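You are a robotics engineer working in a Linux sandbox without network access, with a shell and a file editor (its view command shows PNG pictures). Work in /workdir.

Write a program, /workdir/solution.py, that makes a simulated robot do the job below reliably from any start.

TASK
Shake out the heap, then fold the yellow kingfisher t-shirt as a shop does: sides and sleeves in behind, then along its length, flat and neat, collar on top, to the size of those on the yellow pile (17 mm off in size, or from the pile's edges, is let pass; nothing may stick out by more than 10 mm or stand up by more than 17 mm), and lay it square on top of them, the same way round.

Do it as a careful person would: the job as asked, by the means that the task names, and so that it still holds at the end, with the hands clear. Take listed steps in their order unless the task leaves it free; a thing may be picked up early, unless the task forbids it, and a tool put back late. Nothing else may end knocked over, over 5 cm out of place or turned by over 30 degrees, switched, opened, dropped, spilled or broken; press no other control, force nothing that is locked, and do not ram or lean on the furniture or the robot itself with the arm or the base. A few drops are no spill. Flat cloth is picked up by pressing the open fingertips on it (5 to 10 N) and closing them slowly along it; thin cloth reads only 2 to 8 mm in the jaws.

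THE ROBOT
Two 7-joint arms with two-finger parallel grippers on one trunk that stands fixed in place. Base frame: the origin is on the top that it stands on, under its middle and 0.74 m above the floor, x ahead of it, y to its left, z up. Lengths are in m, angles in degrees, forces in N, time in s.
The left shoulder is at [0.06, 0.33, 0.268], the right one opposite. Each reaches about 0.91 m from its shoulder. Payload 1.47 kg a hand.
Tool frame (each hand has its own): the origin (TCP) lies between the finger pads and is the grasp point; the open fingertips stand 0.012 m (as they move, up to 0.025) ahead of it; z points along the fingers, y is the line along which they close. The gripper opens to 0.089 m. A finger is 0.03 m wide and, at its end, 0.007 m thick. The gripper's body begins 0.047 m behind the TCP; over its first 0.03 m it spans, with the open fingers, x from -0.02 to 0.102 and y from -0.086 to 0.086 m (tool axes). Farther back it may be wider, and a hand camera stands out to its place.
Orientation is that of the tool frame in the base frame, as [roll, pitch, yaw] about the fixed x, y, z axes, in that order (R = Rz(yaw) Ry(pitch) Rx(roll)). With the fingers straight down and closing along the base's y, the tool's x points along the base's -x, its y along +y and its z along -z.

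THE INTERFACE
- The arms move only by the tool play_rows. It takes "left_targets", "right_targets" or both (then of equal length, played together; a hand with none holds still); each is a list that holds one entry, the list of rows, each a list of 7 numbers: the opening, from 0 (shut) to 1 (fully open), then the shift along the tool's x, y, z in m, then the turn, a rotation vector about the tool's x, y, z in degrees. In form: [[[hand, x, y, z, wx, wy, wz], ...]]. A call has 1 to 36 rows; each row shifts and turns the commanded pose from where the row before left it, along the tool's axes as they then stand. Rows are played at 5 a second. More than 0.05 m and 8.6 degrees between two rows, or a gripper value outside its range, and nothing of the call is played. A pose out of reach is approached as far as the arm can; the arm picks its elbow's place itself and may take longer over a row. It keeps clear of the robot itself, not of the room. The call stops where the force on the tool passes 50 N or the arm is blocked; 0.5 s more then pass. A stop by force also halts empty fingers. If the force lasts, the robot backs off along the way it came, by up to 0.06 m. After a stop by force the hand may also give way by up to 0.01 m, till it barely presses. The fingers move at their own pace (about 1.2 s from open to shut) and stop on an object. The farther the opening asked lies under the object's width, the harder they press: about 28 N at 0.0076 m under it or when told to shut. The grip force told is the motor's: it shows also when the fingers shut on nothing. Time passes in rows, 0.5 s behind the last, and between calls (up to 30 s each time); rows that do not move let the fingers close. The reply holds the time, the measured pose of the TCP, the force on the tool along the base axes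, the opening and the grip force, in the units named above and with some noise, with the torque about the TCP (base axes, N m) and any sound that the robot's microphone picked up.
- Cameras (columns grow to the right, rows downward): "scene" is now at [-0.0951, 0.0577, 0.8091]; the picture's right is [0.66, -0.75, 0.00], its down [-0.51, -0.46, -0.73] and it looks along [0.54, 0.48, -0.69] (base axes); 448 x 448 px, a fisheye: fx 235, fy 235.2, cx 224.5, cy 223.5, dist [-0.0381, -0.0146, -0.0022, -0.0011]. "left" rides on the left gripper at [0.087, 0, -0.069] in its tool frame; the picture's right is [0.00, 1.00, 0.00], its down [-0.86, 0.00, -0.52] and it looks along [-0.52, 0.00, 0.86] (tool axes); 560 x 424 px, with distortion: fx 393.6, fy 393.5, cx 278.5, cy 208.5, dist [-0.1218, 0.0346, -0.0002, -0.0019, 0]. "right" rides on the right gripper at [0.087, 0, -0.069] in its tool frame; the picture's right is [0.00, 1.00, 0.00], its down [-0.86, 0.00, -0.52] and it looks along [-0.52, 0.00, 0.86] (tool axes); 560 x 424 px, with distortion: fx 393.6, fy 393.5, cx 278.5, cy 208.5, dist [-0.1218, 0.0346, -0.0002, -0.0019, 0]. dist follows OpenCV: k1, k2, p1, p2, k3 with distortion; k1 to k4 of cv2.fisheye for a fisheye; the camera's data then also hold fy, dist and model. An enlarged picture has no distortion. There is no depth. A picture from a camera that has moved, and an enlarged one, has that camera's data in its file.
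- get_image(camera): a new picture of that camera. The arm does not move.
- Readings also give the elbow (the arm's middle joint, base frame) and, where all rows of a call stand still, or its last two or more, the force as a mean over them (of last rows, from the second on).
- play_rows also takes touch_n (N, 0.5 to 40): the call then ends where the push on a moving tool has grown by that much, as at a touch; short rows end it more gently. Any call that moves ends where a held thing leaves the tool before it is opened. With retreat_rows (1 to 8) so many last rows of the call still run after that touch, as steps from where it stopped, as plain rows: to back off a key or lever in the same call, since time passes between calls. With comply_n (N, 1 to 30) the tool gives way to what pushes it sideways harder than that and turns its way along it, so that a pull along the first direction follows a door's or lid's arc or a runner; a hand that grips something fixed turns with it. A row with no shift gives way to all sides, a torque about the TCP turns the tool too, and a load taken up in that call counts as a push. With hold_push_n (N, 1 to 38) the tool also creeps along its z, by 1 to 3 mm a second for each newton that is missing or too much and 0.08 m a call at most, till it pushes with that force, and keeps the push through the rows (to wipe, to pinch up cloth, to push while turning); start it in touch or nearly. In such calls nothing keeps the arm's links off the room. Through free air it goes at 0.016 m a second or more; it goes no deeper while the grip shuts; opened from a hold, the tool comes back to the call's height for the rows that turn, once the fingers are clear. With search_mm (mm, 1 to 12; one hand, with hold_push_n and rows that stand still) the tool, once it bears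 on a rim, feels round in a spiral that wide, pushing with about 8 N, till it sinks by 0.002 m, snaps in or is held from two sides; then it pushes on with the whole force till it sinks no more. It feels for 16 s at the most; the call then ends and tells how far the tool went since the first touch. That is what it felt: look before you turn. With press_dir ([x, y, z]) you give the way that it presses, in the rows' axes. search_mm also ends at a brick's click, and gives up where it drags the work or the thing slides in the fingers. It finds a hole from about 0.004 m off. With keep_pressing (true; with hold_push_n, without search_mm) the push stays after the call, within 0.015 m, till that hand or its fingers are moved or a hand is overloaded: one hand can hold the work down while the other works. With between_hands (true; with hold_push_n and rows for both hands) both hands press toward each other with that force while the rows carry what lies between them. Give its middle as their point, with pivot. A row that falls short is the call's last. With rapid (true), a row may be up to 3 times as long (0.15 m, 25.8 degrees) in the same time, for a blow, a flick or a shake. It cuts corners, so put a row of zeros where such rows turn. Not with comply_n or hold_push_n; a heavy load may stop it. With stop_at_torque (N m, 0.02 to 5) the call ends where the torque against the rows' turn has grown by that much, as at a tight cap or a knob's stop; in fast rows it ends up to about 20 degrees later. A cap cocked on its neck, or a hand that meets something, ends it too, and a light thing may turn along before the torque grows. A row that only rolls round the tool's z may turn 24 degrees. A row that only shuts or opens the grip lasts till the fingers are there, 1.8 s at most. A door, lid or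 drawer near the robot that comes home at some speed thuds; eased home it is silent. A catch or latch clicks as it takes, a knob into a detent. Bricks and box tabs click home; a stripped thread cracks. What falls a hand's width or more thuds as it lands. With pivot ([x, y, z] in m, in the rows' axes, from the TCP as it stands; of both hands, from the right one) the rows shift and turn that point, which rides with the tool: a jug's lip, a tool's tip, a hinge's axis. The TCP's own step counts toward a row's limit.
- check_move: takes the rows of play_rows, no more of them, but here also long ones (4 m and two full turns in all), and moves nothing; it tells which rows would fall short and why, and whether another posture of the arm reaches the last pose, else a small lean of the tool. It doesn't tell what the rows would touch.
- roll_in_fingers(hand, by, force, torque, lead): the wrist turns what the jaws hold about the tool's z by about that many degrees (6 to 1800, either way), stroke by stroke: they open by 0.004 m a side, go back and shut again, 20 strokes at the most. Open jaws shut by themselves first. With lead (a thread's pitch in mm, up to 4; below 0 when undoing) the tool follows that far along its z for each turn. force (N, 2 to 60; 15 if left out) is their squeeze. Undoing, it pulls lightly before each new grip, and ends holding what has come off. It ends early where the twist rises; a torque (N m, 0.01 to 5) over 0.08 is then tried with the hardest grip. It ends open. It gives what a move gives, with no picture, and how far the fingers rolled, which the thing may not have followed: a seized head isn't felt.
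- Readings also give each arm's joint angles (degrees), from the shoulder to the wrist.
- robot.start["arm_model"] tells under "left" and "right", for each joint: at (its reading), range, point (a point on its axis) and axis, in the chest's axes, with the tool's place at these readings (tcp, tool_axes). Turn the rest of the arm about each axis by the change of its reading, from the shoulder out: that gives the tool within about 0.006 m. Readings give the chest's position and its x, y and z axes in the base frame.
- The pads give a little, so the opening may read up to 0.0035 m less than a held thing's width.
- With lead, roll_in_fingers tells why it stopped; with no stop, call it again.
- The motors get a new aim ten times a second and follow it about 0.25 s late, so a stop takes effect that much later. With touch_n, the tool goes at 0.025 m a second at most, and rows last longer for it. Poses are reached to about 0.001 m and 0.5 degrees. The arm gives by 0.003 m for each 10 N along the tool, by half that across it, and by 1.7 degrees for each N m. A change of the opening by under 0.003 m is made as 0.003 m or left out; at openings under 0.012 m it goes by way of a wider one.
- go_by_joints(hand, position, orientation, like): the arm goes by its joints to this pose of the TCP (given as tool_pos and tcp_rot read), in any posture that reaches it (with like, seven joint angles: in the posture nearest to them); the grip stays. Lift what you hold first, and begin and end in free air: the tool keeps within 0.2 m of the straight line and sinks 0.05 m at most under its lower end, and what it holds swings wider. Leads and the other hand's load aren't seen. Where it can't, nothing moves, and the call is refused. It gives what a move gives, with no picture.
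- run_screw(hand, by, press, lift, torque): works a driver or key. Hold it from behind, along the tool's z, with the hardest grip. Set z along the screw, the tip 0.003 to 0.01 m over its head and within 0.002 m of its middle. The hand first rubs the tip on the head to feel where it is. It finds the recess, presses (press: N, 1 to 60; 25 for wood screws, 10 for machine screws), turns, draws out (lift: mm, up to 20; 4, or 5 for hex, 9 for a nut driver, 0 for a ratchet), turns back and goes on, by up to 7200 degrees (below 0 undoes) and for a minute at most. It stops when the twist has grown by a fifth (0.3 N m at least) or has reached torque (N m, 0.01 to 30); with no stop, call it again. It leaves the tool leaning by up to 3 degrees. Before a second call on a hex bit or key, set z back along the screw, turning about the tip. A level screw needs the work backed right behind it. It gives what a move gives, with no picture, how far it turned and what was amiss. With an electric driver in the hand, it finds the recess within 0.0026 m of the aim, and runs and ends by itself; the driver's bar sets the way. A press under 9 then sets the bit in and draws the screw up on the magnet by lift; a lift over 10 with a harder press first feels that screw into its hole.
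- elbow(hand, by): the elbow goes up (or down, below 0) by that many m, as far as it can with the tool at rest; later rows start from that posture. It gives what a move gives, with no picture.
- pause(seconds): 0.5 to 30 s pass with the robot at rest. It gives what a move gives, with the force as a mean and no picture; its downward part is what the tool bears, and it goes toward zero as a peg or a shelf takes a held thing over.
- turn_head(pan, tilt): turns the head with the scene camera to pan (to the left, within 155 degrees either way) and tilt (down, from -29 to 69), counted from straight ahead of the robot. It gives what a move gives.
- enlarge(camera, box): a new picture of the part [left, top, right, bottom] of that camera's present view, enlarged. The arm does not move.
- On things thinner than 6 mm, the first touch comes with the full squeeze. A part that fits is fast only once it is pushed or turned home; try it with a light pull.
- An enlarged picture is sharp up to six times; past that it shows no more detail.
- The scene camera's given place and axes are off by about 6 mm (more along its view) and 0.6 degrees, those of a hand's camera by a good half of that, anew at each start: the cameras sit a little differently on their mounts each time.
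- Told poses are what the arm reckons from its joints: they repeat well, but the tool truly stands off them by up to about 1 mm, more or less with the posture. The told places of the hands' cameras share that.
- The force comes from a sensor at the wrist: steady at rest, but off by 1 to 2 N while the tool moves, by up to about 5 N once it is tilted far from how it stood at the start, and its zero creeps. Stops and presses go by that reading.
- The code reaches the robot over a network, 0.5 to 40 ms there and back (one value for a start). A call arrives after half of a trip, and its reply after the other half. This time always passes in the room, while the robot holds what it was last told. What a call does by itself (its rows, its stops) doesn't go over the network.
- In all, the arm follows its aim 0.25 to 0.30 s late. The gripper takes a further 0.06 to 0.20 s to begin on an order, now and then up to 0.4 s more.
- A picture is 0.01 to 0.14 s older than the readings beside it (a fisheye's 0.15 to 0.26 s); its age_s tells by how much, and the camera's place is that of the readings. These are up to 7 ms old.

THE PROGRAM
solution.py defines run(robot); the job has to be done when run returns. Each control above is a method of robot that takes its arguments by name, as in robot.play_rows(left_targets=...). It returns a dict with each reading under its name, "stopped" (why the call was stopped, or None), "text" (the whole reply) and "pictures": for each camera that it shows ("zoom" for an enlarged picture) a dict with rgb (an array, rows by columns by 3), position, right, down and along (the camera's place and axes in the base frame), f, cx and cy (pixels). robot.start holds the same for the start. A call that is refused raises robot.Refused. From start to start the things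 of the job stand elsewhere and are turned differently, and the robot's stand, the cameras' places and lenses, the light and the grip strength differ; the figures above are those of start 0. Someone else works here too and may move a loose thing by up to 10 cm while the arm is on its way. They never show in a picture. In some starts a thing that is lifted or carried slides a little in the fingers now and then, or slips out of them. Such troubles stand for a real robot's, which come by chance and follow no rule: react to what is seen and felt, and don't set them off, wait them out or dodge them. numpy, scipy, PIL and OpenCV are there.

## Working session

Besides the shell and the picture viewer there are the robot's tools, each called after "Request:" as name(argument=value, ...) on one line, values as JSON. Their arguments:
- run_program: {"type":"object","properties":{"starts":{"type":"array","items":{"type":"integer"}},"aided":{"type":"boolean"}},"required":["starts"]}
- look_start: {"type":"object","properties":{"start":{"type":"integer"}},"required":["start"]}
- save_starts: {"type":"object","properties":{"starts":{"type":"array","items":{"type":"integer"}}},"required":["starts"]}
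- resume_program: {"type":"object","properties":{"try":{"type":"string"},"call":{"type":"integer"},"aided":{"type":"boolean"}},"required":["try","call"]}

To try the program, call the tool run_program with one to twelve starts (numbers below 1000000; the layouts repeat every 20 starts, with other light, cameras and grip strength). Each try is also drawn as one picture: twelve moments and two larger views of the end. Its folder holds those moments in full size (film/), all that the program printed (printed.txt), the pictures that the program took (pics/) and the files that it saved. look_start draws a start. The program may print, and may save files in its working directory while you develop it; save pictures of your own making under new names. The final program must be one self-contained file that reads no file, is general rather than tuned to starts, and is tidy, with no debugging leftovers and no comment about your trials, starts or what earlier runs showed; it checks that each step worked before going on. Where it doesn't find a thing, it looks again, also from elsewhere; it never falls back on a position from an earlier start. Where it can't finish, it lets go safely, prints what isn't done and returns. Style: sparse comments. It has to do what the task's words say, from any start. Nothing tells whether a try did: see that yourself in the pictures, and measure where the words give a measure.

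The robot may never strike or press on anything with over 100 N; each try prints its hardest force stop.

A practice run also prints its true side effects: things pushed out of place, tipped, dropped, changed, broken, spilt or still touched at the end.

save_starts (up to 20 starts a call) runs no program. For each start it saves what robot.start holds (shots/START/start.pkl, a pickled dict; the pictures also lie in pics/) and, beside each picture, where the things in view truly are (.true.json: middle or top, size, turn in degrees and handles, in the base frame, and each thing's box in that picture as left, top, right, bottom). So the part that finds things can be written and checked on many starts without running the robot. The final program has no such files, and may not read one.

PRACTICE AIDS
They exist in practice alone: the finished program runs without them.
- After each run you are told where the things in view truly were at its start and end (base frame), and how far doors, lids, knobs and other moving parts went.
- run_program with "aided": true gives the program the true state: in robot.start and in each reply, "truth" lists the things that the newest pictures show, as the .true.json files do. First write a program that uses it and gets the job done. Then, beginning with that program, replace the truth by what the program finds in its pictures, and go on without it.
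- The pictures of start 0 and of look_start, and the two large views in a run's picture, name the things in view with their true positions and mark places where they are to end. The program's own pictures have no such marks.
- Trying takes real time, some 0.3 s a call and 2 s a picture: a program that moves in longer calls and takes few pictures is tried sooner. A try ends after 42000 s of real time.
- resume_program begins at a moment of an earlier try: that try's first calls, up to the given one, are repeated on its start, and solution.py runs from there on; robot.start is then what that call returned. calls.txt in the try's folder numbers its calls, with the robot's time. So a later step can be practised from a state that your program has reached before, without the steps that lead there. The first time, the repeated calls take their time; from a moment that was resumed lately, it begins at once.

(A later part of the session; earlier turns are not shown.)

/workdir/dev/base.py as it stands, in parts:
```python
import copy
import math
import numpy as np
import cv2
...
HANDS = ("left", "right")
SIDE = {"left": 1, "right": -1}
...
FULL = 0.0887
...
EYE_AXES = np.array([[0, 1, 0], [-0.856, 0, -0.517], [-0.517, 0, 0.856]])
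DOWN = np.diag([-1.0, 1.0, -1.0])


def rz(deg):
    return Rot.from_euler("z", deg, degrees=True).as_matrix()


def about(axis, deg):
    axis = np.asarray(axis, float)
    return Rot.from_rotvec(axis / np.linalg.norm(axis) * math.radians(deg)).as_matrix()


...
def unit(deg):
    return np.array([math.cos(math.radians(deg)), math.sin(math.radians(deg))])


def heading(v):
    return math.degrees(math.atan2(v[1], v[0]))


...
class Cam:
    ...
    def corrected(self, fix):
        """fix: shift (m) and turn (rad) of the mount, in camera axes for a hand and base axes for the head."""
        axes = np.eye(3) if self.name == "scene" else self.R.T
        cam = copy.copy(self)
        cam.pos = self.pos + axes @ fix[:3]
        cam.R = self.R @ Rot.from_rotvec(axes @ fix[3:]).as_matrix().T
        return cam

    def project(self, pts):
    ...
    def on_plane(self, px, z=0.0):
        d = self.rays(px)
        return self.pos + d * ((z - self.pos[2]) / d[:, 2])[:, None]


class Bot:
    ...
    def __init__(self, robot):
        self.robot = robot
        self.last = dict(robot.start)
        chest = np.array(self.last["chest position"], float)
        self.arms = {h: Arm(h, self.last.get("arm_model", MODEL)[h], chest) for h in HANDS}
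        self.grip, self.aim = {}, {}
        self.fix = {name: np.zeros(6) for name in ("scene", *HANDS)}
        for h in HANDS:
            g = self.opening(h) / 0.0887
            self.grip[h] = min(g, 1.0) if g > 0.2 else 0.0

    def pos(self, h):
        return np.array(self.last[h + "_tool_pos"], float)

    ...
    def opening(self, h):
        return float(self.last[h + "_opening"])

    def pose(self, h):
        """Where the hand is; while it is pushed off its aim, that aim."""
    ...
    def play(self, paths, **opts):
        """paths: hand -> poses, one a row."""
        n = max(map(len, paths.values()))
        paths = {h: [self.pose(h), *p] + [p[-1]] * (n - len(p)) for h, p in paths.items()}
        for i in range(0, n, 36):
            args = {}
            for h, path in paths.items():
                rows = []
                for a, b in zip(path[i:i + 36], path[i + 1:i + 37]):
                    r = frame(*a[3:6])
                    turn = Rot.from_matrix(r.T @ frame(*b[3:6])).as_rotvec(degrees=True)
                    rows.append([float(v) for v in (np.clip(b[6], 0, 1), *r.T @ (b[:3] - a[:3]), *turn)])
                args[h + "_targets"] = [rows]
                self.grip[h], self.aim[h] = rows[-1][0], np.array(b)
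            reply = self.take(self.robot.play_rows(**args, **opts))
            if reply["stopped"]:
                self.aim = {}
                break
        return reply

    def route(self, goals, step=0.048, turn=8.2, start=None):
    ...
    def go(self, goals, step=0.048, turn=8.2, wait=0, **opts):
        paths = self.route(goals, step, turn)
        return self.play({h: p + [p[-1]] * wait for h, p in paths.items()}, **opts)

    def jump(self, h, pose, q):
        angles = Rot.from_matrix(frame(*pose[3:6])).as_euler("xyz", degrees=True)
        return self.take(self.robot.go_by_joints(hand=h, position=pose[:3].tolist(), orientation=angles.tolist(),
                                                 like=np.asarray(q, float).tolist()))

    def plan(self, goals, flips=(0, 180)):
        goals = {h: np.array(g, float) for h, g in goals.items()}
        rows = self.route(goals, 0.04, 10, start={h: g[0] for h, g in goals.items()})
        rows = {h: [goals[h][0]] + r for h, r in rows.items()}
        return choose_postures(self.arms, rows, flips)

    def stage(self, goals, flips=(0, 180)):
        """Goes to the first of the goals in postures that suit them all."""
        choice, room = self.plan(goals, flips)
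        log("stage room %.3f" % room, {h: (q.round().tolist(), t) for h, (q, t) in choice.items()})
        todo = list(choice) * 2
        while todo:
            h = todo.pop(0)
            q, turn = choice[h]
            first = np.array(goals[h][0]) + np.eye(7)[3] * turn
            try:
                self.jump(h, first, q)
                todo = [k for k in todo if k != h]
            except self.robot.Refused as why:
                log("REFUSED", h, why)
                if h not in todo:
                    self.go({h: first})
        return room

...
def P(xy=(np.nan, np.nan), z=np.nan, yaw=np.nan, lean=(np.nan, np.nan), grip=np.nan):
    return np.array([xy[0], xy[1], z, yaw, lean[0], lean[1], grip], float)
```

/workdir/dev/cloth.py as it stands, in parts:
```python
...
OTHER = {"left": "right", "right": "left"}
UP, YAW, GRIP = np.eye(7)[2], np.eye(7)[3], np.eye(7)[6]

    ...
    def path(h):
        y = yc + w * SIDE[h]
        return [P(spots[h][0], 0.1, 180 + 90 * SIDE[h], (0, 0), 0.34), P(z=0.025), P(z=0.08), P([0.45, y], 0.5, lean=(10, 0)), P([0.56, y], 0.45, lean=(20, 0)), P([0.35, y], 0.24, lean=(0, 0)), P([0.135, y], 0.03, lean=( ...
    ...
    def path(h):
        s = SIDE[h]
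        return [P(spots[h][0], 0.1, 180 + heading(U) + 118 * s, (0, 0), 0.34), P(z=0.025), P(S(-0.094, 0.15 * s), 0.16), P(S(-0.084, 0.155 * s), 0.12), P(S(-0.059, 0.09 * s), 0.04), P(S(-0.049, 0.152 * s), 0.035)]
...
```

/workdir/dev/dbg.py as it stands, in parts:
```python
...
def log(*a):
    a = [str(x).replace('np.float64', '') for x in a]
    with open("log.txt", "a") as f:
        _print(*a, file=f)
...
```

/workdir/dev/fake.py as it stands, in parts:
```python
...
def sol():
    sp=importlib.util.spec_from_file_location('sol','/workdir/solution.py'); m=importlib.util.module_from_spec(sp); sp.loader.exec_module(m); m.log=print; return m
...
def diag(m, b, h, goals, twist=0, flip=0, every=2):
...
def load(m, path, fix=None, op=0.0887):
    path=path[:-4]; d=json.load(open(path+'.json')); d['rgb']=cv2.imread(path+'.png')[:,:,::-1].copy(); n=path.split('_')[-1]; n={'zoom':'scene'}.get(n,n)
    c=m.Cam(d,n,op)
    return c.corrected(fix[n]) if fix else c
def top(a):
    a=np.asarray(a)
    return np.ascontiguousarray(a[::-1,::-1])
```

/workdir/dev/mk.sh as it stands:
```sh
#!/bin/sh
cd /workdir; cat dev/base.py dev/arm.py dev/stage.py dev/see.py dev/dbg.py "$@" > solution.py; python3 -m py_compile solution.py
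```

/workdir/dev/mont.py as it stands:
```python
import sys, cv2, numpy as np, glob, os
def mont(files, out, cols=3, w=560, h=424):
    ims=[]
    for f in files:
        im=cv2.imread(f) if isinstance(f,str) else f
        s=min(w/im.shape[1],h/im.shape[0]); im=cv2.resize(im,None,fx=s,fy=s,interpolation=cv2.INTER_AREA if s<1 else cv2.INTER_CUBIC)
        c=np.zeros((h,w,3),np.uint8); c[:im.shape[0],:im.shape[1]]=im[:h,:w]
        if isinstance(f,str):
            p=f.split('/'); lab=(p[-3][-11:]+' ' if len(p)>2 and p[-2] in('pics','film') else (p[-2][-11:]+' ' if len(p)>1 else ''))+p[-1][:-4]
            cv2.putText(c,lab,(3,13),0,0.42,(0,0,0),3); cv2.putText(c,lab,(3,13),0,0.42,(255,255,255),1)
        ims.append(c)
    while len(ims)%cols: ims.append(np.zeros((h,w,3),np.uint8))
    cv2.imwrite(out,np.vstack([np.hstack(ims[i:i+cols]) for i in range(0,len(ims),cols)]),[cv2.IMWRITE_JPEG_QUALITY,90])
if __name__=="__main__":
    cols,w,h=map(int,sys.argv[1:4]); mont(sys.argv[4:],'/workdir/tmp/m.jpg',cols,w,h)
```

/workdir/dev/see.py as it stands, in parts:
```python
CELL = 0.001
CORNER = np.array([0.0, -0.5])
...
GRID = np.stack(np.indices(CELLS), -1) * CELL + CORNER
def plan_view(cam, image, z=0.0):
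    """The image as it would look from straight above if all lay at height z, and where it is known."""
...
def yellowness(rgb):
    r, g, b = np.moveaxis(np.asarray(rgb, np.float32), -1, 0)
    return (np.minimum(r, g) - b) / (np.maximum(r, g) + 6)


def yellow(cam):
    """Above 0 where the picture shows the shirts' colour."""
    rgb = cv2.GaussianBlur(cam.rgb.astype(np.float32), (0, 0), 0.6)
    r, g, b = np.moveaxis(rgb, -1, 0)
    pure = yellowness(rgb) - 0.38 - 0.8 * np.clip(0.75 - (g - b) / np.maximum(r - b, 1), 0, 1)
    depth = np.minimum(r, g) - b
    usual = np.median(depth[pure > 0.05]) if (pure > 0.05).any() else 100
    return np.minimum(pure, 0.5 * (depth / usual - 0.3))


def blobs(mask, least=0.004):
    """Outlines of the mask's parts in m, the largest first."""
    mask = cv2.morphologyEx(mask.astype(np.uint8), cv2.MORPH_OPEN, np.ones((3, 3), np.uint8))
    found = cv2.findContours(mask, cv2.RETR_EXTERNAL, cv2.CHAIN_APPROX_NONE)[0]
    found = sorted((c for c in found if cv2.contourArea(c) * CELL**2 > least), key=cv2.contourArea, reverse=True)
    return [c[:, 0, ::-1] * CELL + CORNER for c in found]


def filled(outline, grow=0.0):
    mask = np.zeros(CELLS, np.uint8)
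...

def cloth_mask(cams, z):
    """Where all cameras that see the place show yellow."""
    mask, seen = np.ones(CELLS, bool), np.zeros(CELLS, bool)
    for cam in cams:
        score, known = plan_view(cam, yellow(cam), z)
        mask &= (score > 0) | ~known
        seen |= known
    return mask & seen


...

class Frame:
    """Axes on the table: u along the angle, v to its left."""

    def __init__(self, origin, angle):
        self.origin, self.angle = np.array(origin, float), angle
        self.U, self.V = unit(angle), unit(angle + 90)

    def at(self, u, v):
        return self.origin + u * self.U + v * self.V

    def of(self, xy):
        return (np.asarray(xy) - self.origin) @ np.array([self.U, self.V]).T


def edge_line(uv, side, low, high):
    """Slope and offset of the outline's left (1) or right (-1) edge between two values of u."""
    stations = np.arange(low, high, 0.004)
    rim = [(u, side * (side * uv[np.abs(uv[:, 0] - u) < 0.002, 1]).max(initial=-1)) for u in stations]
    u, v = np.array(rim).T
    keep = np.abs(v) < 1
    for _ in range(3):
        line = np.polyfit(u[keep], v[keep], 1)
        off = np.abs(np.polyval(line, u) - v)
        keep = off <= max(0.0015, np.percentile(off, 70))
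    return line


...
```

View /workdir/tmp/m.jpg

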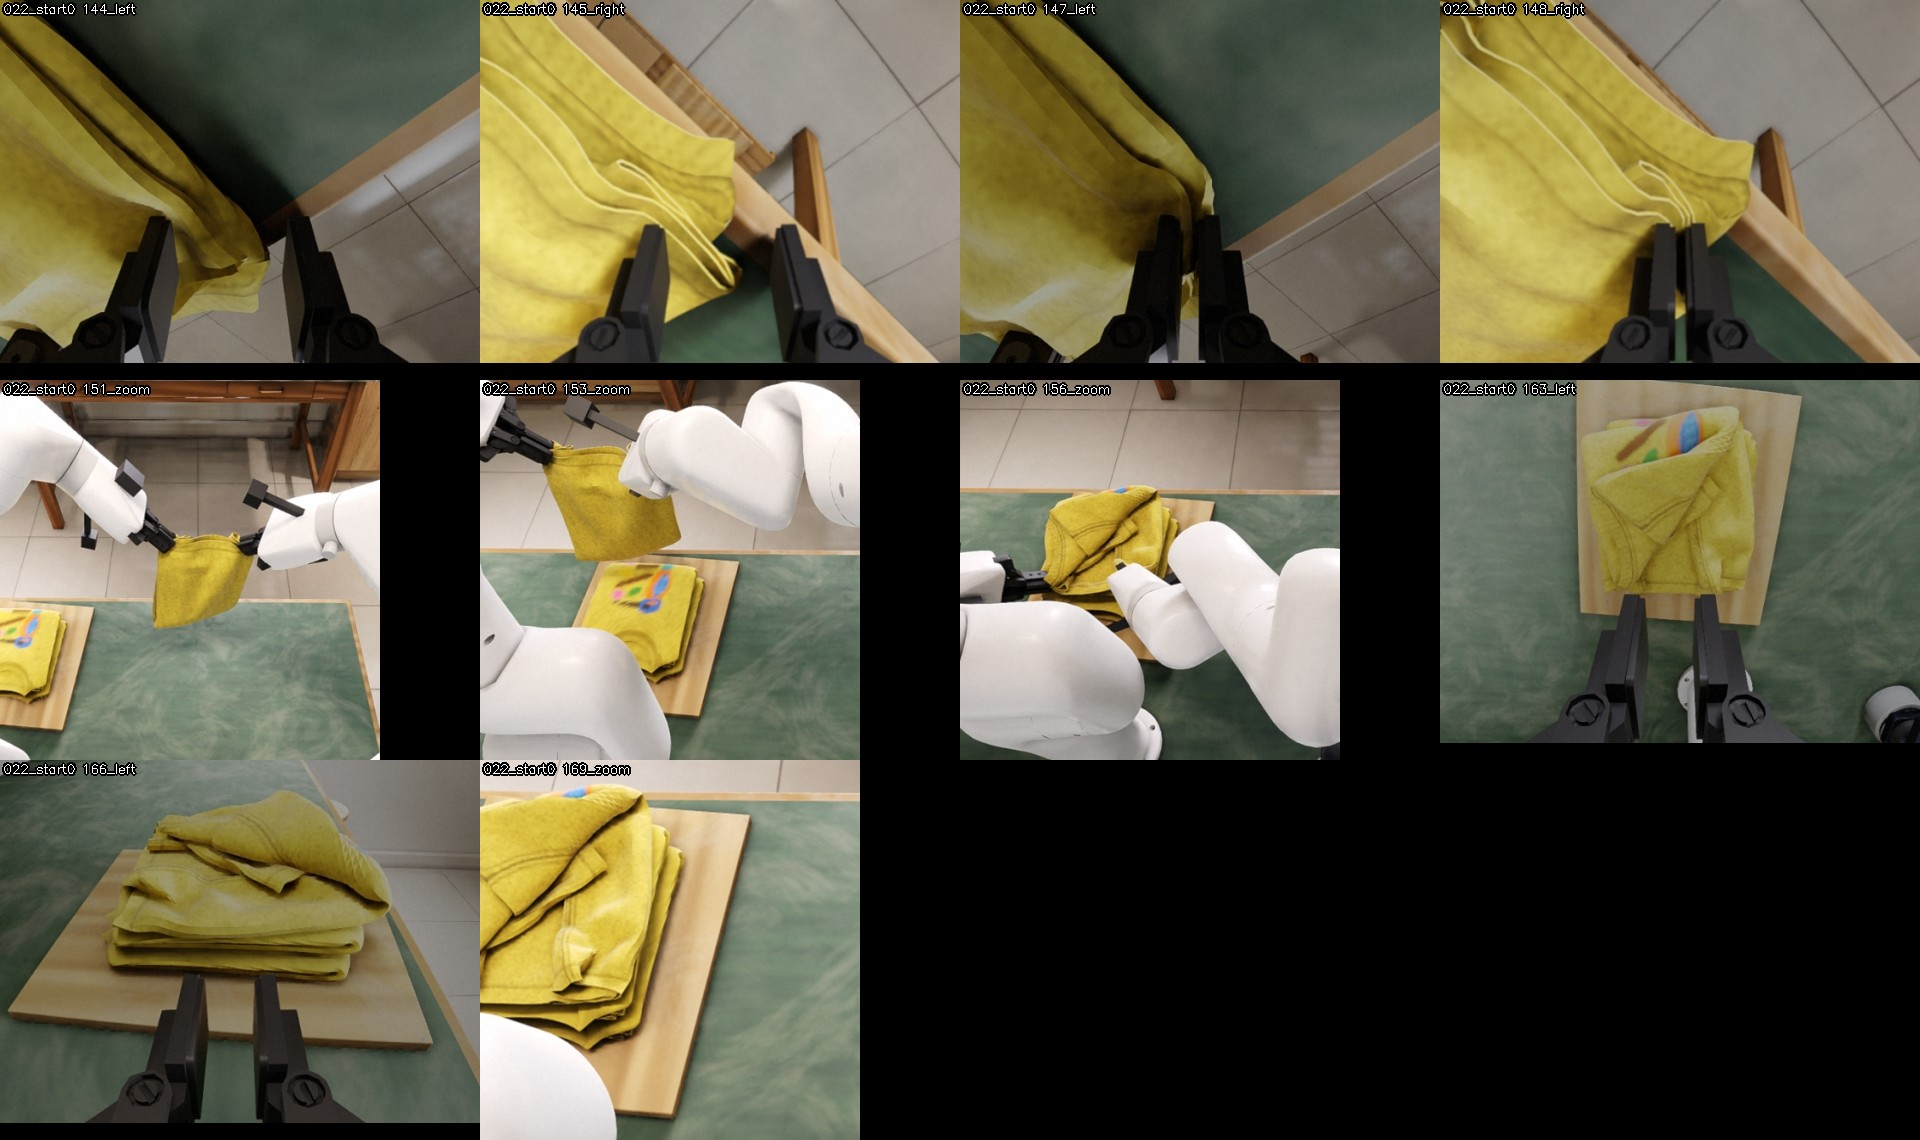

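```bash
cd /workdir; grep -A2 "stretch\|lifted" runs/004_start0/printed.txt | cut -c1-200 | head -40; cat runs/004_start0/calls.txt | cut -c1-150 | head -40; grep -h -A3 "## pressed\|## shut" runs/017_start0/log.txt runs/018_start0/log.txt runs/019_start0/log.txt | grep "^    [lr]\|##" | cut -c1-120 | head -70
```

```text
## lifted t=29.6 real=188 
    l [0.4195, 0.2009, 0.4964] [270.0, 0.0, 0.0] F [0.1, -0.5, -0.4] op 0.0054 3.4 [-24.2, -12.3, 35.3, 81.8, 7.4, 108.2, 102.8]
    r [0.4189, -0.1977, 0.4974] [90.0, -0.0, 0.0] F [-0.2, 0.1, -0.1] op 0.0024 28.5 [-28.2, -12.5, 38.6, 81.1, 8.4, 108.8, 102.5]
--
## stretch t=30.3 real=195 
    l [0.4196, 0.2242, 0.4975] [270.0, 0.0, -0.0] F [0.1, -0.5, 0.2] op 0.0054 3.1 
    r [0.4195, -0.2255, 0.4975] [90.0, -0.0, 0.0] F [0.2, 0.8, -0.1] op 0.0024 28.0 
--
## stretch t=31.0 real=201 
    l [0.4209, 0.2397, 0.4969] [270.0, 0.0, -0.0] F [0.1, -1.7, -0.6] op 0.0054 3.2 
    r [0.4204, -0.2393, 0.497] [90.0, -0.0, 0.0] F [0.0, 1.7, -0.3] op 0.0024 27.5 
1 1.5 s turn_head
2 5.4 s go_by_joints
3 8.6 s go_by_joints
4 8.6 s enlarge
5 12.1 s play_rows
6 13.4 s play_rows
7 13.4 s get_image
8 13.4 s get_image
9 14.9 s play_rows
10 16.2 s play_rows
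11 17.1 s play_rows
12 25.7 s play_rows
13 25.7 s get_image
14 25.7 s get_image
15 29.6 s play_rows
16 29.6 s enlarge
17 30.3 s play_rows
18 31.0 s play_rows
19 31.0 s enlarge
20 31.1 s get_image
21 32.9 s play_rows
22 32.9 s enlarge
23 36.7 s play_rows
24 36.7 s enlarge
25 38.4 s play_rows
26 41.7 s play_rows
27 41.7 s enlarge
## pressed t=48.6 real=10 
    l [0.2938, 0.1124, 0.0261] [269.0, 3.0, -0.0] F [-0.3, 0.6, 5.0] op 0.0303 0.3 elb 0.089 
    r [0.2895, -0.1575, 0.0261] [89.0, 3.0, -0.0] F [-0.1, -1.5, 5.7] op 0.0303 0.8 elb 0.0519 
## shut t=51.1 real=30 
    l [0.3091, 0.1112, 0.0267] [269.0, 3.0, -0.0] F [-2.6, -0.5, 9.8] op 0.0027 6.3 elb 0.097 
    r [0.3057, -0.1564, 0.0266] [89.0, 3.0, -0.0] F [-3.3, -0.4, 13.0] op 0.0031 5.0 elb 0.0669 
## pressed t=79.5 real=109 
    l [0.4963, 0.1255, 0.0263] [297.0, -3.0, -1.0] F [-0.6, -0.1, 2.7] op 0.0303 0.2 elb 0.2079 
    r [0.4906, -0.1854, 0.0263] [61.0, -3.0, 1.0] F [-1.1, -0.2, 4.1] op 0.0303 0.9 elb 0.197 
## shut t=82.1 real=128 
    l [0.4856, 0.1182, 0.0266] [297.0, -3.0, -1.0] F [1.0, 1.3, 6.9] op 0.0027 9.6 elb 0.202 
    r [0.4807, -0.1777, 0.0269] [61.0, -3.0, 1.0] F [1.6, -1.0, 7.0] op 0.0007 1.6 elb 0.1909 
## pressed t=84.8 real=151 
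    l [0.4856, 0.1182, 0.0266] [297.0, -3.0, -1.0] F [0.9, 1.3, 7.0] op 0.0027 9.7 elb 0.202 
    r [0.4885, -0.1844, 0.0259] [61.0, -3.0, 1.0] F [0.3, -0.3, 3.0] op 0.0354 0.1 elb 0.1959 
## shut t=87.3 real=173 
    l [0.4856, 0.1182, 0.0266] [297.0, -3.0, -1.0] F [0.9, 1.3, 6.9] op 0.0027 9.9 elb 0.202 
    r [0.4761, -0.176, 0.0267] [61.0, -3.0, 1.0] F [1.8, -0.8, 6.1] op 0.0031 4.7 elb 0.1881 
## pressed t=142.8 real=453 
    l [0.1442, -0.2117, 0.0264] [182.0, -0.0, 3.0] F [0.3, 0.8, 4.0] op 0.0309 1.0 elb 0.2151 
    r [0.3585, -0.2449, 0.0272] [152.0, 1.0, 3.0] F [-1.5, 0.8, 6.4] op 0.0299 1.4 elb 0.095 
## shut t=145.3 real=481 
    l [0.1434, -0.1989, 0.0266] [182.0, -0.0, 3.0] F [0.0, -1.7, 6.9] op 0.0027 9.6 elb 0.2149 
    r [0.3668, -0.2321, 0.0277] [152.0, 1.0, 3.0] F [-1.6, -3.0, 11.3] op 0.0041 28.3 elb 0.1009 
## pressed t=166.8 real=552 
    l [0.4162, 0.1588, 0.0262] [212.0, 2.0, -3.0] F [-0.8, 0.0, 3.6] op 0.0303 0.7 elb 0.147 
    r [0.1588, 0.109, 0.0266] [182.0, 0.0, -3.0] F [-0.2, -0.9, 1.8] op 0.0299 1.0 elb 0.103 
## shut t=169.3 real=572 
    l [0.4253, 0.1458, 0.0266] [212.0, 2.0, -3.0] F [-1.4, 0.6, 7.0] op 0.0031 27.6 elb 0.1549 
    r [0.1603, 0.0957, 0.0268] [182.0, 0.0, -3.0] F [-0.4, 1.8, 7.2] op 0.0027 10.5 elb 0.101 
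## pressed t=117.9 real=278 
    l [0.1354, -0.1863, 0.0263] [179.0, 0.0, 3.0] F [-0.2, 0.3, 4.6] op 0.0303 0.4 elb 0.2079 
    r [0.409, -0.2413, 0.0266] [149.0, 2.0, 3.0] F [0.0, -0.3, 2.8] op 0.0296 0.1 elb 0.131 
## shut t=121.0 real=310 
    l [0.1356, -0.1726, 0.0269] [179.0, 0.0, 3.0] F [0.1, -2.0, 7.4] op 0.0037 7.4 elb 0.2059 
    r [0.4173, -0.2281, 0.0265] [149.0, 2.0, 3.0] F [-0.7, -1.5, 8.8] op 0.0037 27.6 elb 0.1369 
## pressed t=154.1 real=450 
    l [0.4344, 0.1761, 0.0271] [209.0, 1.0, -3.0] F [-0.5, 0.7, 4.1] op 0.0309 0.1 elb 0.1559 
    r [0.1511, 0.1228, 0.0262] [179.0, -0.0, -3.0] F [0.0, -0.3, 2.9] op 0.0296 0.0 elb 0.135 
## shut t=157.2 real=480 
    l [0.4436, 0.1623, 0.0275] [209.0, 1.0, -3.0] F [-0.8, 0.9, 9.4] op 0.0037 27.6 elb 0.163 
    r [0.1514, 0.1101, 0.0268] [179.0, -0.0, -3.0] F [-0.1, 1.5, 7.3] op 0.0024 7.6 elb 0.1311 
## pressed t=190.1 real=358 
    l [0.1311, 0.052, 0.0272] [269.0, 3.0, -0.0] F [0.6, 1.0, 9.2] op 0.0299 1.2 elb 0.0229 
    r [0.1286, -0.0809, 0.0277] [89.0, 3.0, -0.0] F [0.9, -2.3, 8.3] op 0.0309 1.0 elb -0.0071 
## shut t=192.7 real=387 
    l [0.1458, 0.0507, 0.028] [269.0, 3.0, -0.0] F [-2.7, 0.7, 10.3] op 0.0037 12.1 elb 0.03 
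    r [0.1425, -0.0793, 0.0286] [89.0, 3.0, -0.0] F [-2.2, -0.1, 12.1] op 0.0041 3.7 elb -0.002 
```

```bash
cd /workdir; mkdir -p dev/old; cp dev/base.py dev/see.py dev/old/; python3 - <<'E'
import re
s=open('dev/base.py').read()
a=s.index('    def stage(self'); b=s.index('def P(')
s=s[:a]+'''    def jumps(self, places):
        """places: hand -> pose and posture. Each arm goes by its joints as soon as the other is out of its way."""
        todo = list(places) * 2
        while todo:
            h = todo.pop(0)
            try:
                self.jump(h, *places[h])
                todo = [k for k in todo if k != h]
            except self.robot.Refused as why:
                log("REFUSED", h, why)
                if h not in todo:
                    self.go({h: places[h][0]})

    def stage(self, goals, flips=(0, 180)):
        """Goes to the first of the goals in postures that suit them all; gives the goals as the wrists then stand."""
        choice, room = self.plan(goals, flips)
        log("stage room %.3f" % room, {h: (q.round().tolist(), t) for h, (q, t) in choice.items()})
        goals = {h: np.array(goals[h]) + YAW * turn for h, (_, turn) in choice.items()}
        self.jumps({h: (goals[h][0], q) for h, (q, _) in choice.items()})
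        return {h: g + YAW * 360 * round((self.pose(h)[3] - g[0, 3]) / 360) for h, g in goals.items()}

    def park(self):
        rest = {h: P([0.40, 0.47 * SIDE[h]], 0.3, 180, (0, 0)) for h in HANDS}
        away = [h for h in HANDS if np.linalg.norm(self.pos(h) - rest[h][:3]) > 0.02]
        away.sort(key=lambda h: -SIDE[h] * self.pos(h)[1])
        self.jumps({h: (rest[h], [-22, -20, 0, 125, 0, 75, -22]) for h in away})

    def look(self, name):
        pic = self.robot.get_image(camera=name)["pictures"][name]
        return Cam(pic, name, self.opening(name) if name in HANDS else 0).corrected(self.fix[name])

    def zoom(self, points):
        """The head camera's enlarged picture of these places."""
        px = self.head.corrected(self.fix["scene"]).project(points)
        full = min(self.head.rgb.shape[:2])
        size = np.clip(np.ptp(px, axis=0).max() + 16, full / 5, full)
        corner = np.clip((px.min(0) + px.max(0) - size) / 2, 0, full - size)
        box = [int(c) for c in (*corner, *corner + size)]
        return Cam(self.robot.enlarge(camera="scene", box=box)["pictures"]["zoom"], "scene").corrected(self.fix["scene"])


'''+s[b:]
s=s.replace('''DOWN = np.diag([-1.0, 1.0, -1.0])
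''','''DOWN = np.diag([-1.0, 1.0, -1.0])
UP, YAW, GRIP = np.eye(7)[[2, 3, 6]]


class Upset(Exception):
    """A step did not go as it should have."""


class Moved(Upset):
    """The shirt no longer lies where it was seen."""
''')
s=s.replace('''            if reply["stopped"]:
                self.aim = {}
                break
        return reply
''','''            if reply["stopped"]:
                self.aim = {}
                log("STOPPED", reply["text"])
                raise Upset(f"a move was stopped ({reply['stopped']})")
''')
s=s.replace('''        self.grip, self.aim = {}, {}
''','''        self.grip, self.aim, self.head = {}, {}, None
''').replace("self.opening(h) / 0.0887","self.opening(h) / FULL").replace("return self.play({h: p + [p[-1]] * wait","self.play({h: p + [p[-1]] * wait")
open('dev/base.py','w').write(s)

s=open('dev/see.py').read()
a=s.index('def yellow(cam)'); b=s.index('def blobs(')
s=s[:a]+'''def yellow(cam):
    """Above 0 where the picture shows the shirts' colour, in light or in shade."""
    r, g, b = np.moveaxis(cv2.GaussianBlur(cam.rgb.astype(np.float32), (0, 0), 0.6), -1, 0)
    depth = g - b - 0.6 * np.abs(r - g)
    purity = depth / (g + 6)
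    sure = (purity > 0.42) & (depth > 35)
    depth /= np.percentile(depth[sure], 70) if sure.sum() > 200 else 150
    return np.maximum(depth - 0.5, np.minimum(purity - 0.36, depth - 0.35))


def print_share(cam, outline3):
    """How much of what lies within these points shows the bird's blue."""
    inside = np.zeros(cam.rgb.shape[:2], np.uint8)
    cv2.fillConvexPoly(inside, cv2.convexHull(cam.project(outline3).round().astype(np.int32)), 1)
    r, g, b = cv2.GaussianBlur(cam.rgb.astype(np.float32), (0, 0), 1)[inside > 0].T
    return np.mean((b > 1.3 * r) & (b > g) & (b > 60))


'''+s[b:]
a=s.index('def cloth_mask'); b=s.index('class Frame')
s=s[:a]+'''def hull(points):
    corners = cv2.convexHull(points.astype(np.float32))[:, 0]
    return np.vstack([np.linspace(a, b, int(np.linalg.norm(b - a) / CELL) + 1, endpoint=False)
                      for a, b in zip(corners, np.roll(corners, -1, 0))])


def raised(points, z):
    return np.c_[points, np.full(len(points), z)]


def cloth_mask(cam, z):
    score, known = plan_view(cam, yellow(cam), z)
    return (score > 0) & known


def on_board(cam, outline, z):
    rgb, known = plan_view(cam, cam.rgb, z)
    ring = rgb[filled(outline, 0.015) & ~filled(outline, 0.005) & known]
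    return len(ring) > 0 and np.mean(ring[:, 0] > 1.05 * ring[:, 1]) > 0.4


def height_of(top, other, outline, z):
    """Height at which two cameras agree best on what the first shows inside the outline."""
    px = top.project(raised(GRID[filled(outline, -0.015)][::7], z))
    tints = [cv2.GaussianBlur(yellowness(c.rgb), (0, 0), 1) for c in (top, other)]

    def sample(k, at):
        return ndimage.map_coordinates(tints[k], at.T[::-1], order=1, mode="nearest")

    heights = np.arange(0.0, 0.15, 0.001)
    fits = [np.corrcoef(sample(0, px), sample(1, other.project(top.on_plane(px, h))))[0, 1] for h in heights]
    log("height", heights[np.argmax(fits)], max(fits))
    return heights[np.argmax(fits)]


'''+s[b:]
s+='''

def edge_at(uv, side, u, reach=0.01):
    return np.polyval(edge_line(uv, side, u - reach, u + reach + 1e-6), u)


def corners_of(outline, reach=25, widest=128):
    """Indices of the outline's outward corners."""
    back, ahead = (np.roll(outline, k, 0) - outline for k in (reach, -reach))
    turn = back[:, 0] * ahead[:, 1] - back[:, 1] * ahead[:, 0]
    angle = np.degrees(np.arctan2(np.abs(turn), (back * ahead).sum(1)))
    between = np.round((outline + (back + ahead) / 3 - CORNER) / CELL).astype(int)
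    angle[~filled(outline)[tuple(between.T)]] = 180
    angle += 1e-6 * np.arange(len(angle))
    return np.flatnonzero((angle < widest) & (angle == ndimage.minimum_filter1d(angle, 2 * reach, mode="wrap")))


def find_hem(outline):
    """Frame at the middle of a straight edge as long as the hem, with u into the cloth, and half its length."""
    inside = GRID[filled(outline)][::5]
    best, found = 0.3, None
    for a, b in itertools.permutations(outline[corners_of(outline)], 2):
        half = np.linalg.norm(a - b) / 2
        if not 0.85 < half / HEM_HALF < 1.08:
            continue
        f = Frame((a + b) / 2, heading(a - b) - 90)
        u, v = f.of(inside).T
        band = (u > 0) & (u < 0.07) & (np.abs(v) < half)
        stray = (u < 0.07) & (np.abs(v) < half + 0.08) & ~band
        misfit = abs(1 - (band.sum() - stray.sum()) * 5 * CELL**2 / (0.14 * half)) + abs(1 - half / HEM_HALF)
        if misfit < best:
            best, found = misfit, (f, half)
    log("hem misfit", round(best, 2))
    return found


def body_of(outline, upto):
    """Frame at the middle of the near edge, along the sides as far as u = upto; the width and the length."""
    f = Frame((outline[:, 0].min(), outline[:, 1].mean()), 0)
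    for _ in range(3):
        left, right = (edge_line(f.of(outline), s, 0.025, upto) for s in (1, -1))
        f = Frame(f.at(0, (left[1] + right[1]) / 2), f.angle + math.degrees(math.atan((left[0] + right[0]) / 2)))
        width = np.polyval(left - right, upto / 2)
        f = Frame(f.at(edge_at(f.of(outline)[:, ::-1], -1, 0, 0.4 * width), 0), f.angle)
    return f, width, f.of(outline)[:, 0].max()
'''
s=s.replace('''    keep = np.abs(v) < 1
''','''    keep = np.abs(v) < 1
    if keep.sum() < 4:
        raise Upset("the shirt does not have the expected outline")
''')
open('dev/see.py','w').write(s)
s=open('dev/base.py').read()
s=s.replace("import copy\n","import copy\nimport itertools\n").replace("UP, YAW, GRIP =","HEM_HALF = 0.158\nUP, YAW, GRIP =")
open('dev/base.py','w').write(s)
E
cat dev/stage.py | wc -l; dev/mk.sh; cat > tmp/t6.py <<'E'
import sys,glob,time,pickle; sys.path.insert(0,'/workdir/dev')
import fake, numpy as np, json, cv2
from mont import mont
m=fake.sol(); ims=[]; fx=pickle.load(open('tmp/fix.pkl','rb'))
def px(o): return np.round((np.asarray(o)-m.CORNER)/m.CELL).astype(np.int32)[...,::-1].copy()
def draw(im,o,col):
    cv2.polylines(im,[px(o)],True,col,1)
fs=[sorted(glob.glob('runs/004_start0/pics/*zoom.png'))[-1],sorted(glob.glob('runs/004_start1/pics/*zoom.png'))[-1]]+sorted(glob.glob('runs/017_start0/pics/*zoom.png'))[1:2]+sorted(glob.glob('runs/018_start0/pics/*zoom.png'))+sorted(glob.glob('runs/019_start0/pics/*zoom.png'))+['runs/023_start%d/pics/006_zoom.png'%s for s in (0,1,7,10)]
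for f in fs:
    c=fake.load(m,f,fx[int(f.split('start')[1].split('/')[0])])
    im=m.plan_view(c,c.rgb,0.005)[0][:,:,::-1].astype(np.uint8).copy()
    os_=m.blobs(m.cloth_mask(c,0.005))
    for o in os_: draw(im,o,(255,0,0))
    o=os_[0]
    for i in m.corners_of(o): cv2.circle(im,tuple(px(o[i]).tolist()),4,(0,0,255),1)
    t=time.time(); h=m.find_hem(o); print(f, 'hem',h and (h[0].origin.round(3),round(h[0].angle),round(h[1],3)),'print %.4f'%m.print_share(c,m.raised(o,0)),round(time.time()-t,2))
    if h: draw(im,[h[0].at(0,h[1]),h[0].at(0,-h[1]),h[0].at(0.03,0)],(0,0,255))
    try:
        b=m.body_of(o,0.2); print('   body',b[0].origin.round(4),round(b[0].angle,1),round(b[1],4),round(b[2],4))
    except m.Upset as e: print(e)
    ims.append(fake.top(im[60:620,200:760]))
mont(ims,'tmp/m.jpg',4,480,480)
E
python3 tmp/t6.py
```

```text
24
hem misfit 0.24
runs/004_start0/pics/034_zoom.png hem (array([ 0.296, -0.025]), -1, np.float64(0.154)) print 0.0036 0.01
   body [ 0.2826 -0.0283] -2.0 0.3241 0.2808
hem misfit 0.14
runs/004_start1/pics/033_zoom.png hem (array([ 0.442, -0.093]), -171, np.float64(0.162)) print 0.0051 0.01
   body [ 0.1636 -0.1034] -2.3 0.3528 0.31
hem misfit 0.16
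runs/017_start0/pics/050_zoom.png hem (array([ 0.114, -0.021]), -1, np.float64(0.158)) print 0.0000 0.01
   body [ 0.1035 -0.0224] -1.7 0.3256 0.4471
hem misfit 0.21
runs/018_start0/pics/076_zoom.png hem (array([ 0.122, -0.022]), 0, np.float64(0.161)) print 0.0000 0.01
   body [ 0.109  -0.0242] -1.0 0.3255 0.4412
hem misfit 0.3
runs/018_start0/pics/098_zoom.png hem None print 0.0000 0.01
   body [ 0.121  -0.0006] -1.1 0.2456 0.438
hem misfit 0.3
runs/018_start0/pics/118_zoom.png hem None print 0.0000 0.0
   body [ 0.1281 -0.0201] 2.0 0.1832 0.4364
hem misfit 0.3
runs/019_start0/pics/120_zoom.png hem None print 0.0000 0.01
   body [ 0.1293 -0.0197] 1.8 0.1832 0.4361
hem misfit 0.3
runs/019_start0/pics/136_zoom.png hem None print 0.0000 0.0
   body [ 0.3468 -0.0144] -3.6 0.1833 0.2196
hem misfit 0.3
runs/023_start0/pics/006_zoom.png hem None print 0.0000 0.0
   body [0.1981 0.0268] 36.4 0.1535 0.236
hem misfit 0.3
runs/023_start1/pics/006_zoom.png hem None print 0.0000 0.0
   body [0.2128 0.0321] 32.0 0.1552 0.2232
hem misfit 0.3
runs/023_start7/pics/006_zoom.png hem None print 0.0000 0.0
   body [0.2138 0.0323] 32.0 0.1551 0.2229
hem misfit 0.3
runs/023_start10/pics/006_zoom.png hem None print 0.0000 0.0
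   body [0.2119 0.0366] 30.0 0.1561 0.2225
```

View /workdir/tmp/m.jpg

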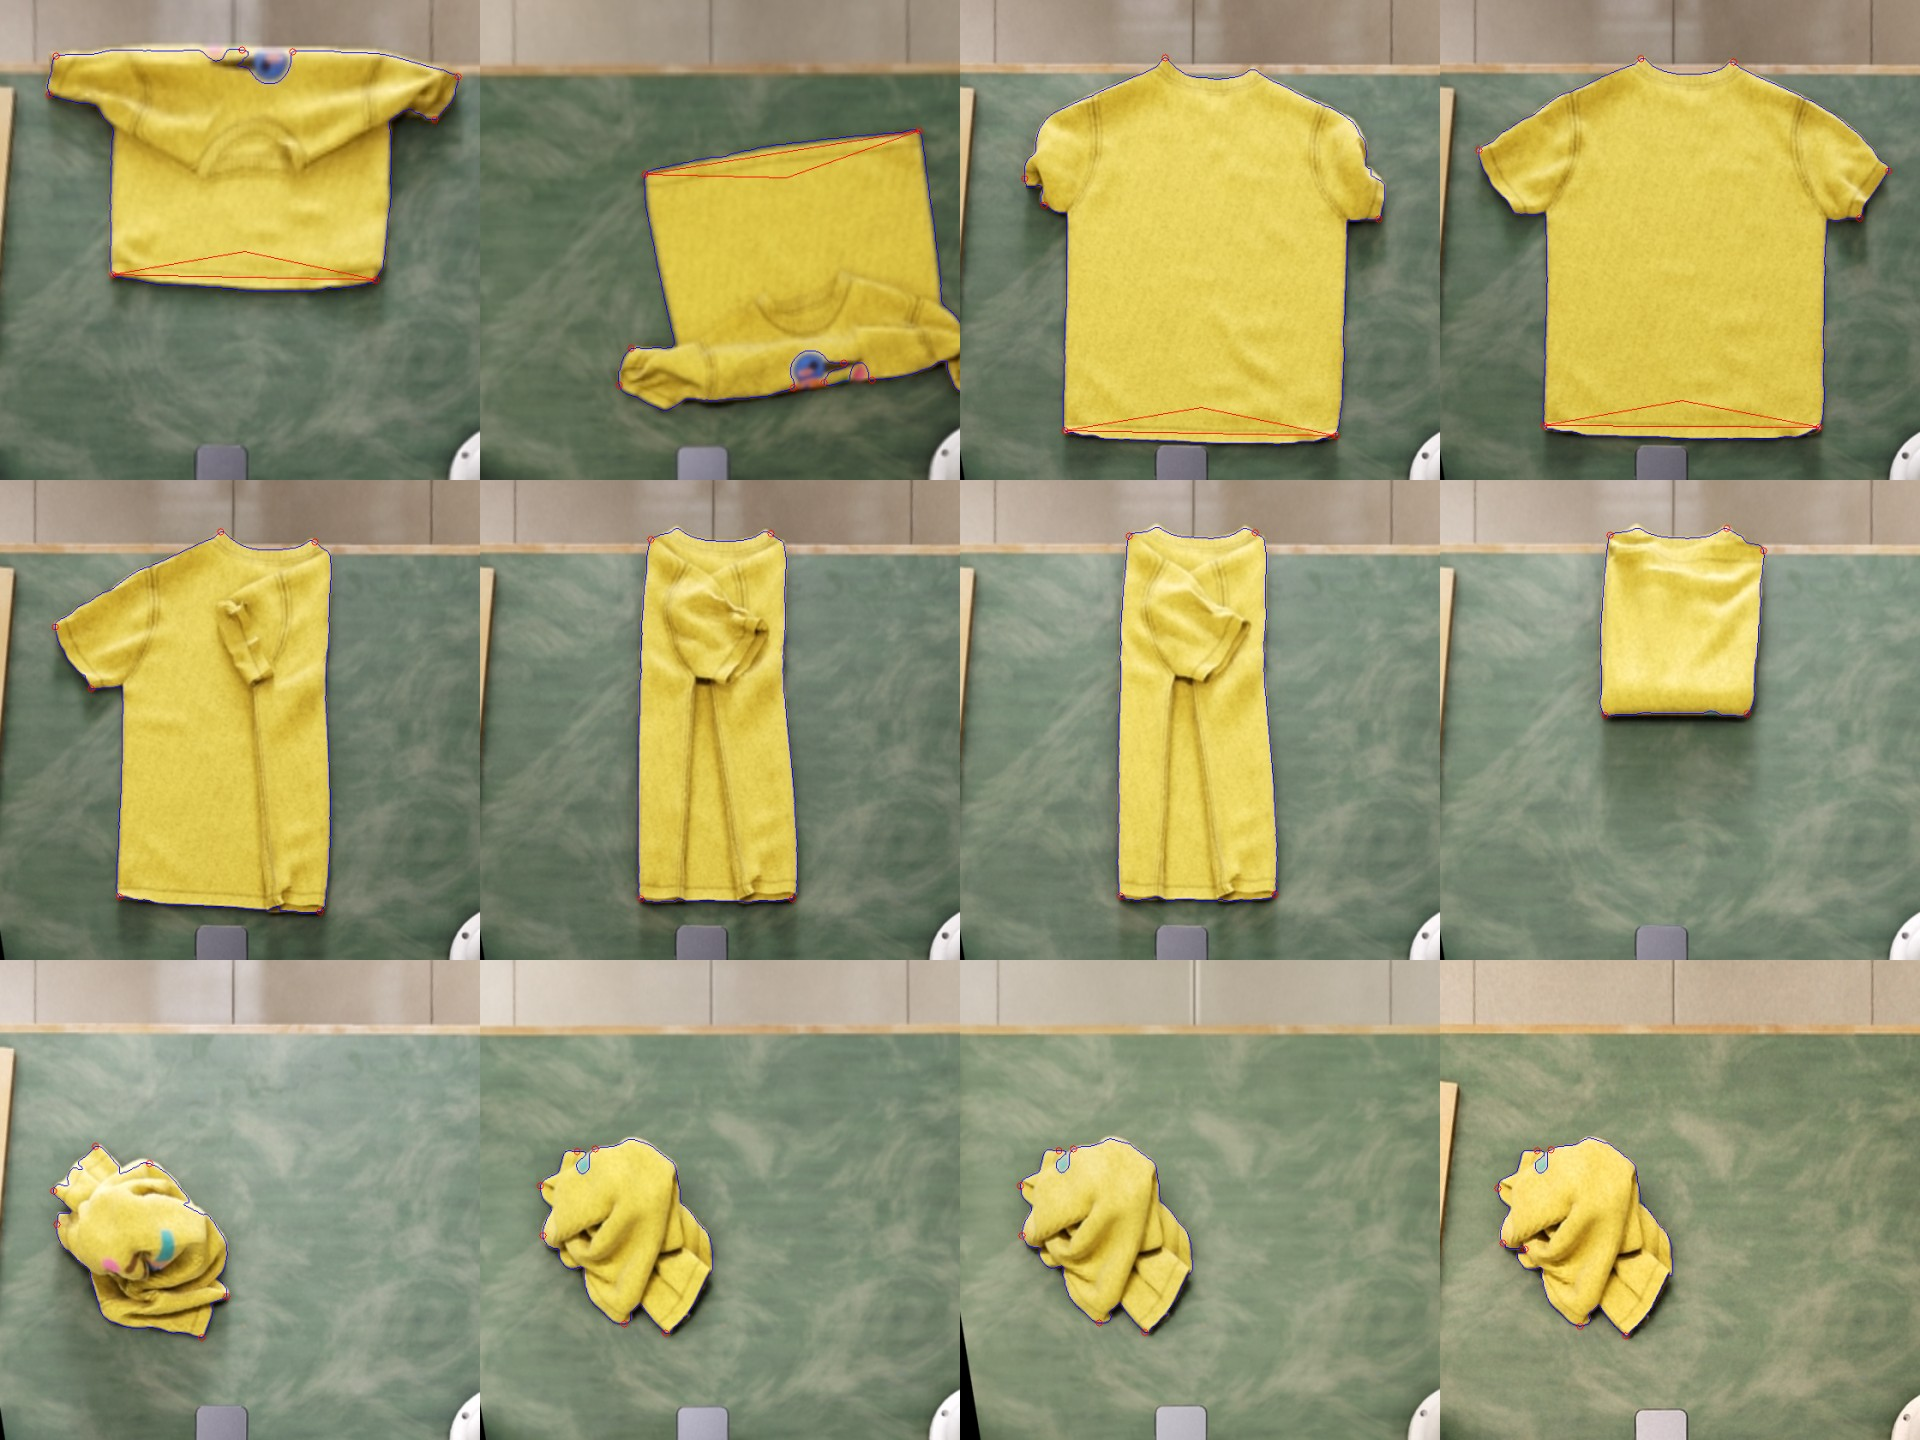

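```bash
cd /workdir; cat >> dev/see.py <<'E'


def far_ends(outline):
    """The two places farthest apart, each with the heading into the cloth."""
    points = outline[::3]
    apart = np.linalg.norm(points[:, None] - points, axis=2)
    inside = GRID[filled(outline)]
    ends = points[list(np.unravel_index(np.argmax(apart), apart.shape))]
    return [(p, heading(inside[np.linalg.norm(inside - p, axis=1) < 0.035].mean(0) - p)) for p in ends]
E
dev/mk.sh; cat > tmp/t8.py <<'E'
import sys,glob,time,pickle; sys.path.insert(0,'/workdir/dev')
import fake, numpy as np, json, cv2
from mont import mont
m=fake.sol(); ims=[]; fx=pickle.load(open('tmp/fix.pkl','rb'))
def px(o): return np.round((np.asarray(o)-m.CORNER)/m.CELL).astype(np.int32)[...,::-1].copy()
def draw(im,o,col,cl=True):
    cv2.polylines(im,[px(o)],cl,col,1)
for s in (0,1,3,10):
    c=fake.load(m,'runs/023_start%d/pics/006_zoom.png'%s,fx[s])
    for f in ('020','023'):
        d=fake.load(m,'runs/023_start%d/pics/%s_left.png'%(s,f),fx[s])
        im=m.plan_view(d,d.rgb,0.008)[0][:,:,::-1].astype(np.uint8).copy()
        o=m.blobs(m.cloth_mask(c,0.008)&m.cloth_mask(d,0.008))[0]
        draw(im,o,(255,0,0))
        for p,a in m.far_ends(o):
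            print(s,p.round(3),round(a)); draw(im,[p,p+0.022*m.unit(a)],(0,0,255))
        ims.append(fake.top(im[140:440,430:730]))
mont(ims,'tmp/m.jpg',4,480,480)
E
python3 tmp/t8.py; grep -o "own_corners[^a-z]*" runs/023_start1/log.txt runs/023_start0/log.txt
```

```text
0 [0.182 0.024] 30
0 [0.398 0.143] -179
0 [0.182 0.023] 32
0 [0.397 0.145] -176
1 [0.183 0.038] 4
1 [0.394 0.158] -153
1 [0.183 0.038] 5
1 [0.394 0.159] -152
3 [0.182 0.024] 30
3 [0.398 0.143] -178
3 [0.182 0.025] 29
3 [0.398 0.144] -177
10 [0.18 0.04] 4
10 [0.395 0.16 ] -152
10 [0.18 0.04] 4
10 [0.395 0.16 ] -152
runs/023_start1/log.txt:own_corners': [[0.295, 0.166, 0.001], [0.304, 0.094, 0.001], [0.201, 0.038, 0.001], [0.376, 0.142, 0.001]], '
runs/023_start0/log.txt:own_corners': [[0.285, 0.014, 0.001], [0.276, 0.086, 0.001], [0.379, 0.142, 0.001], [0.204, 0.038, 0.001]], '
```

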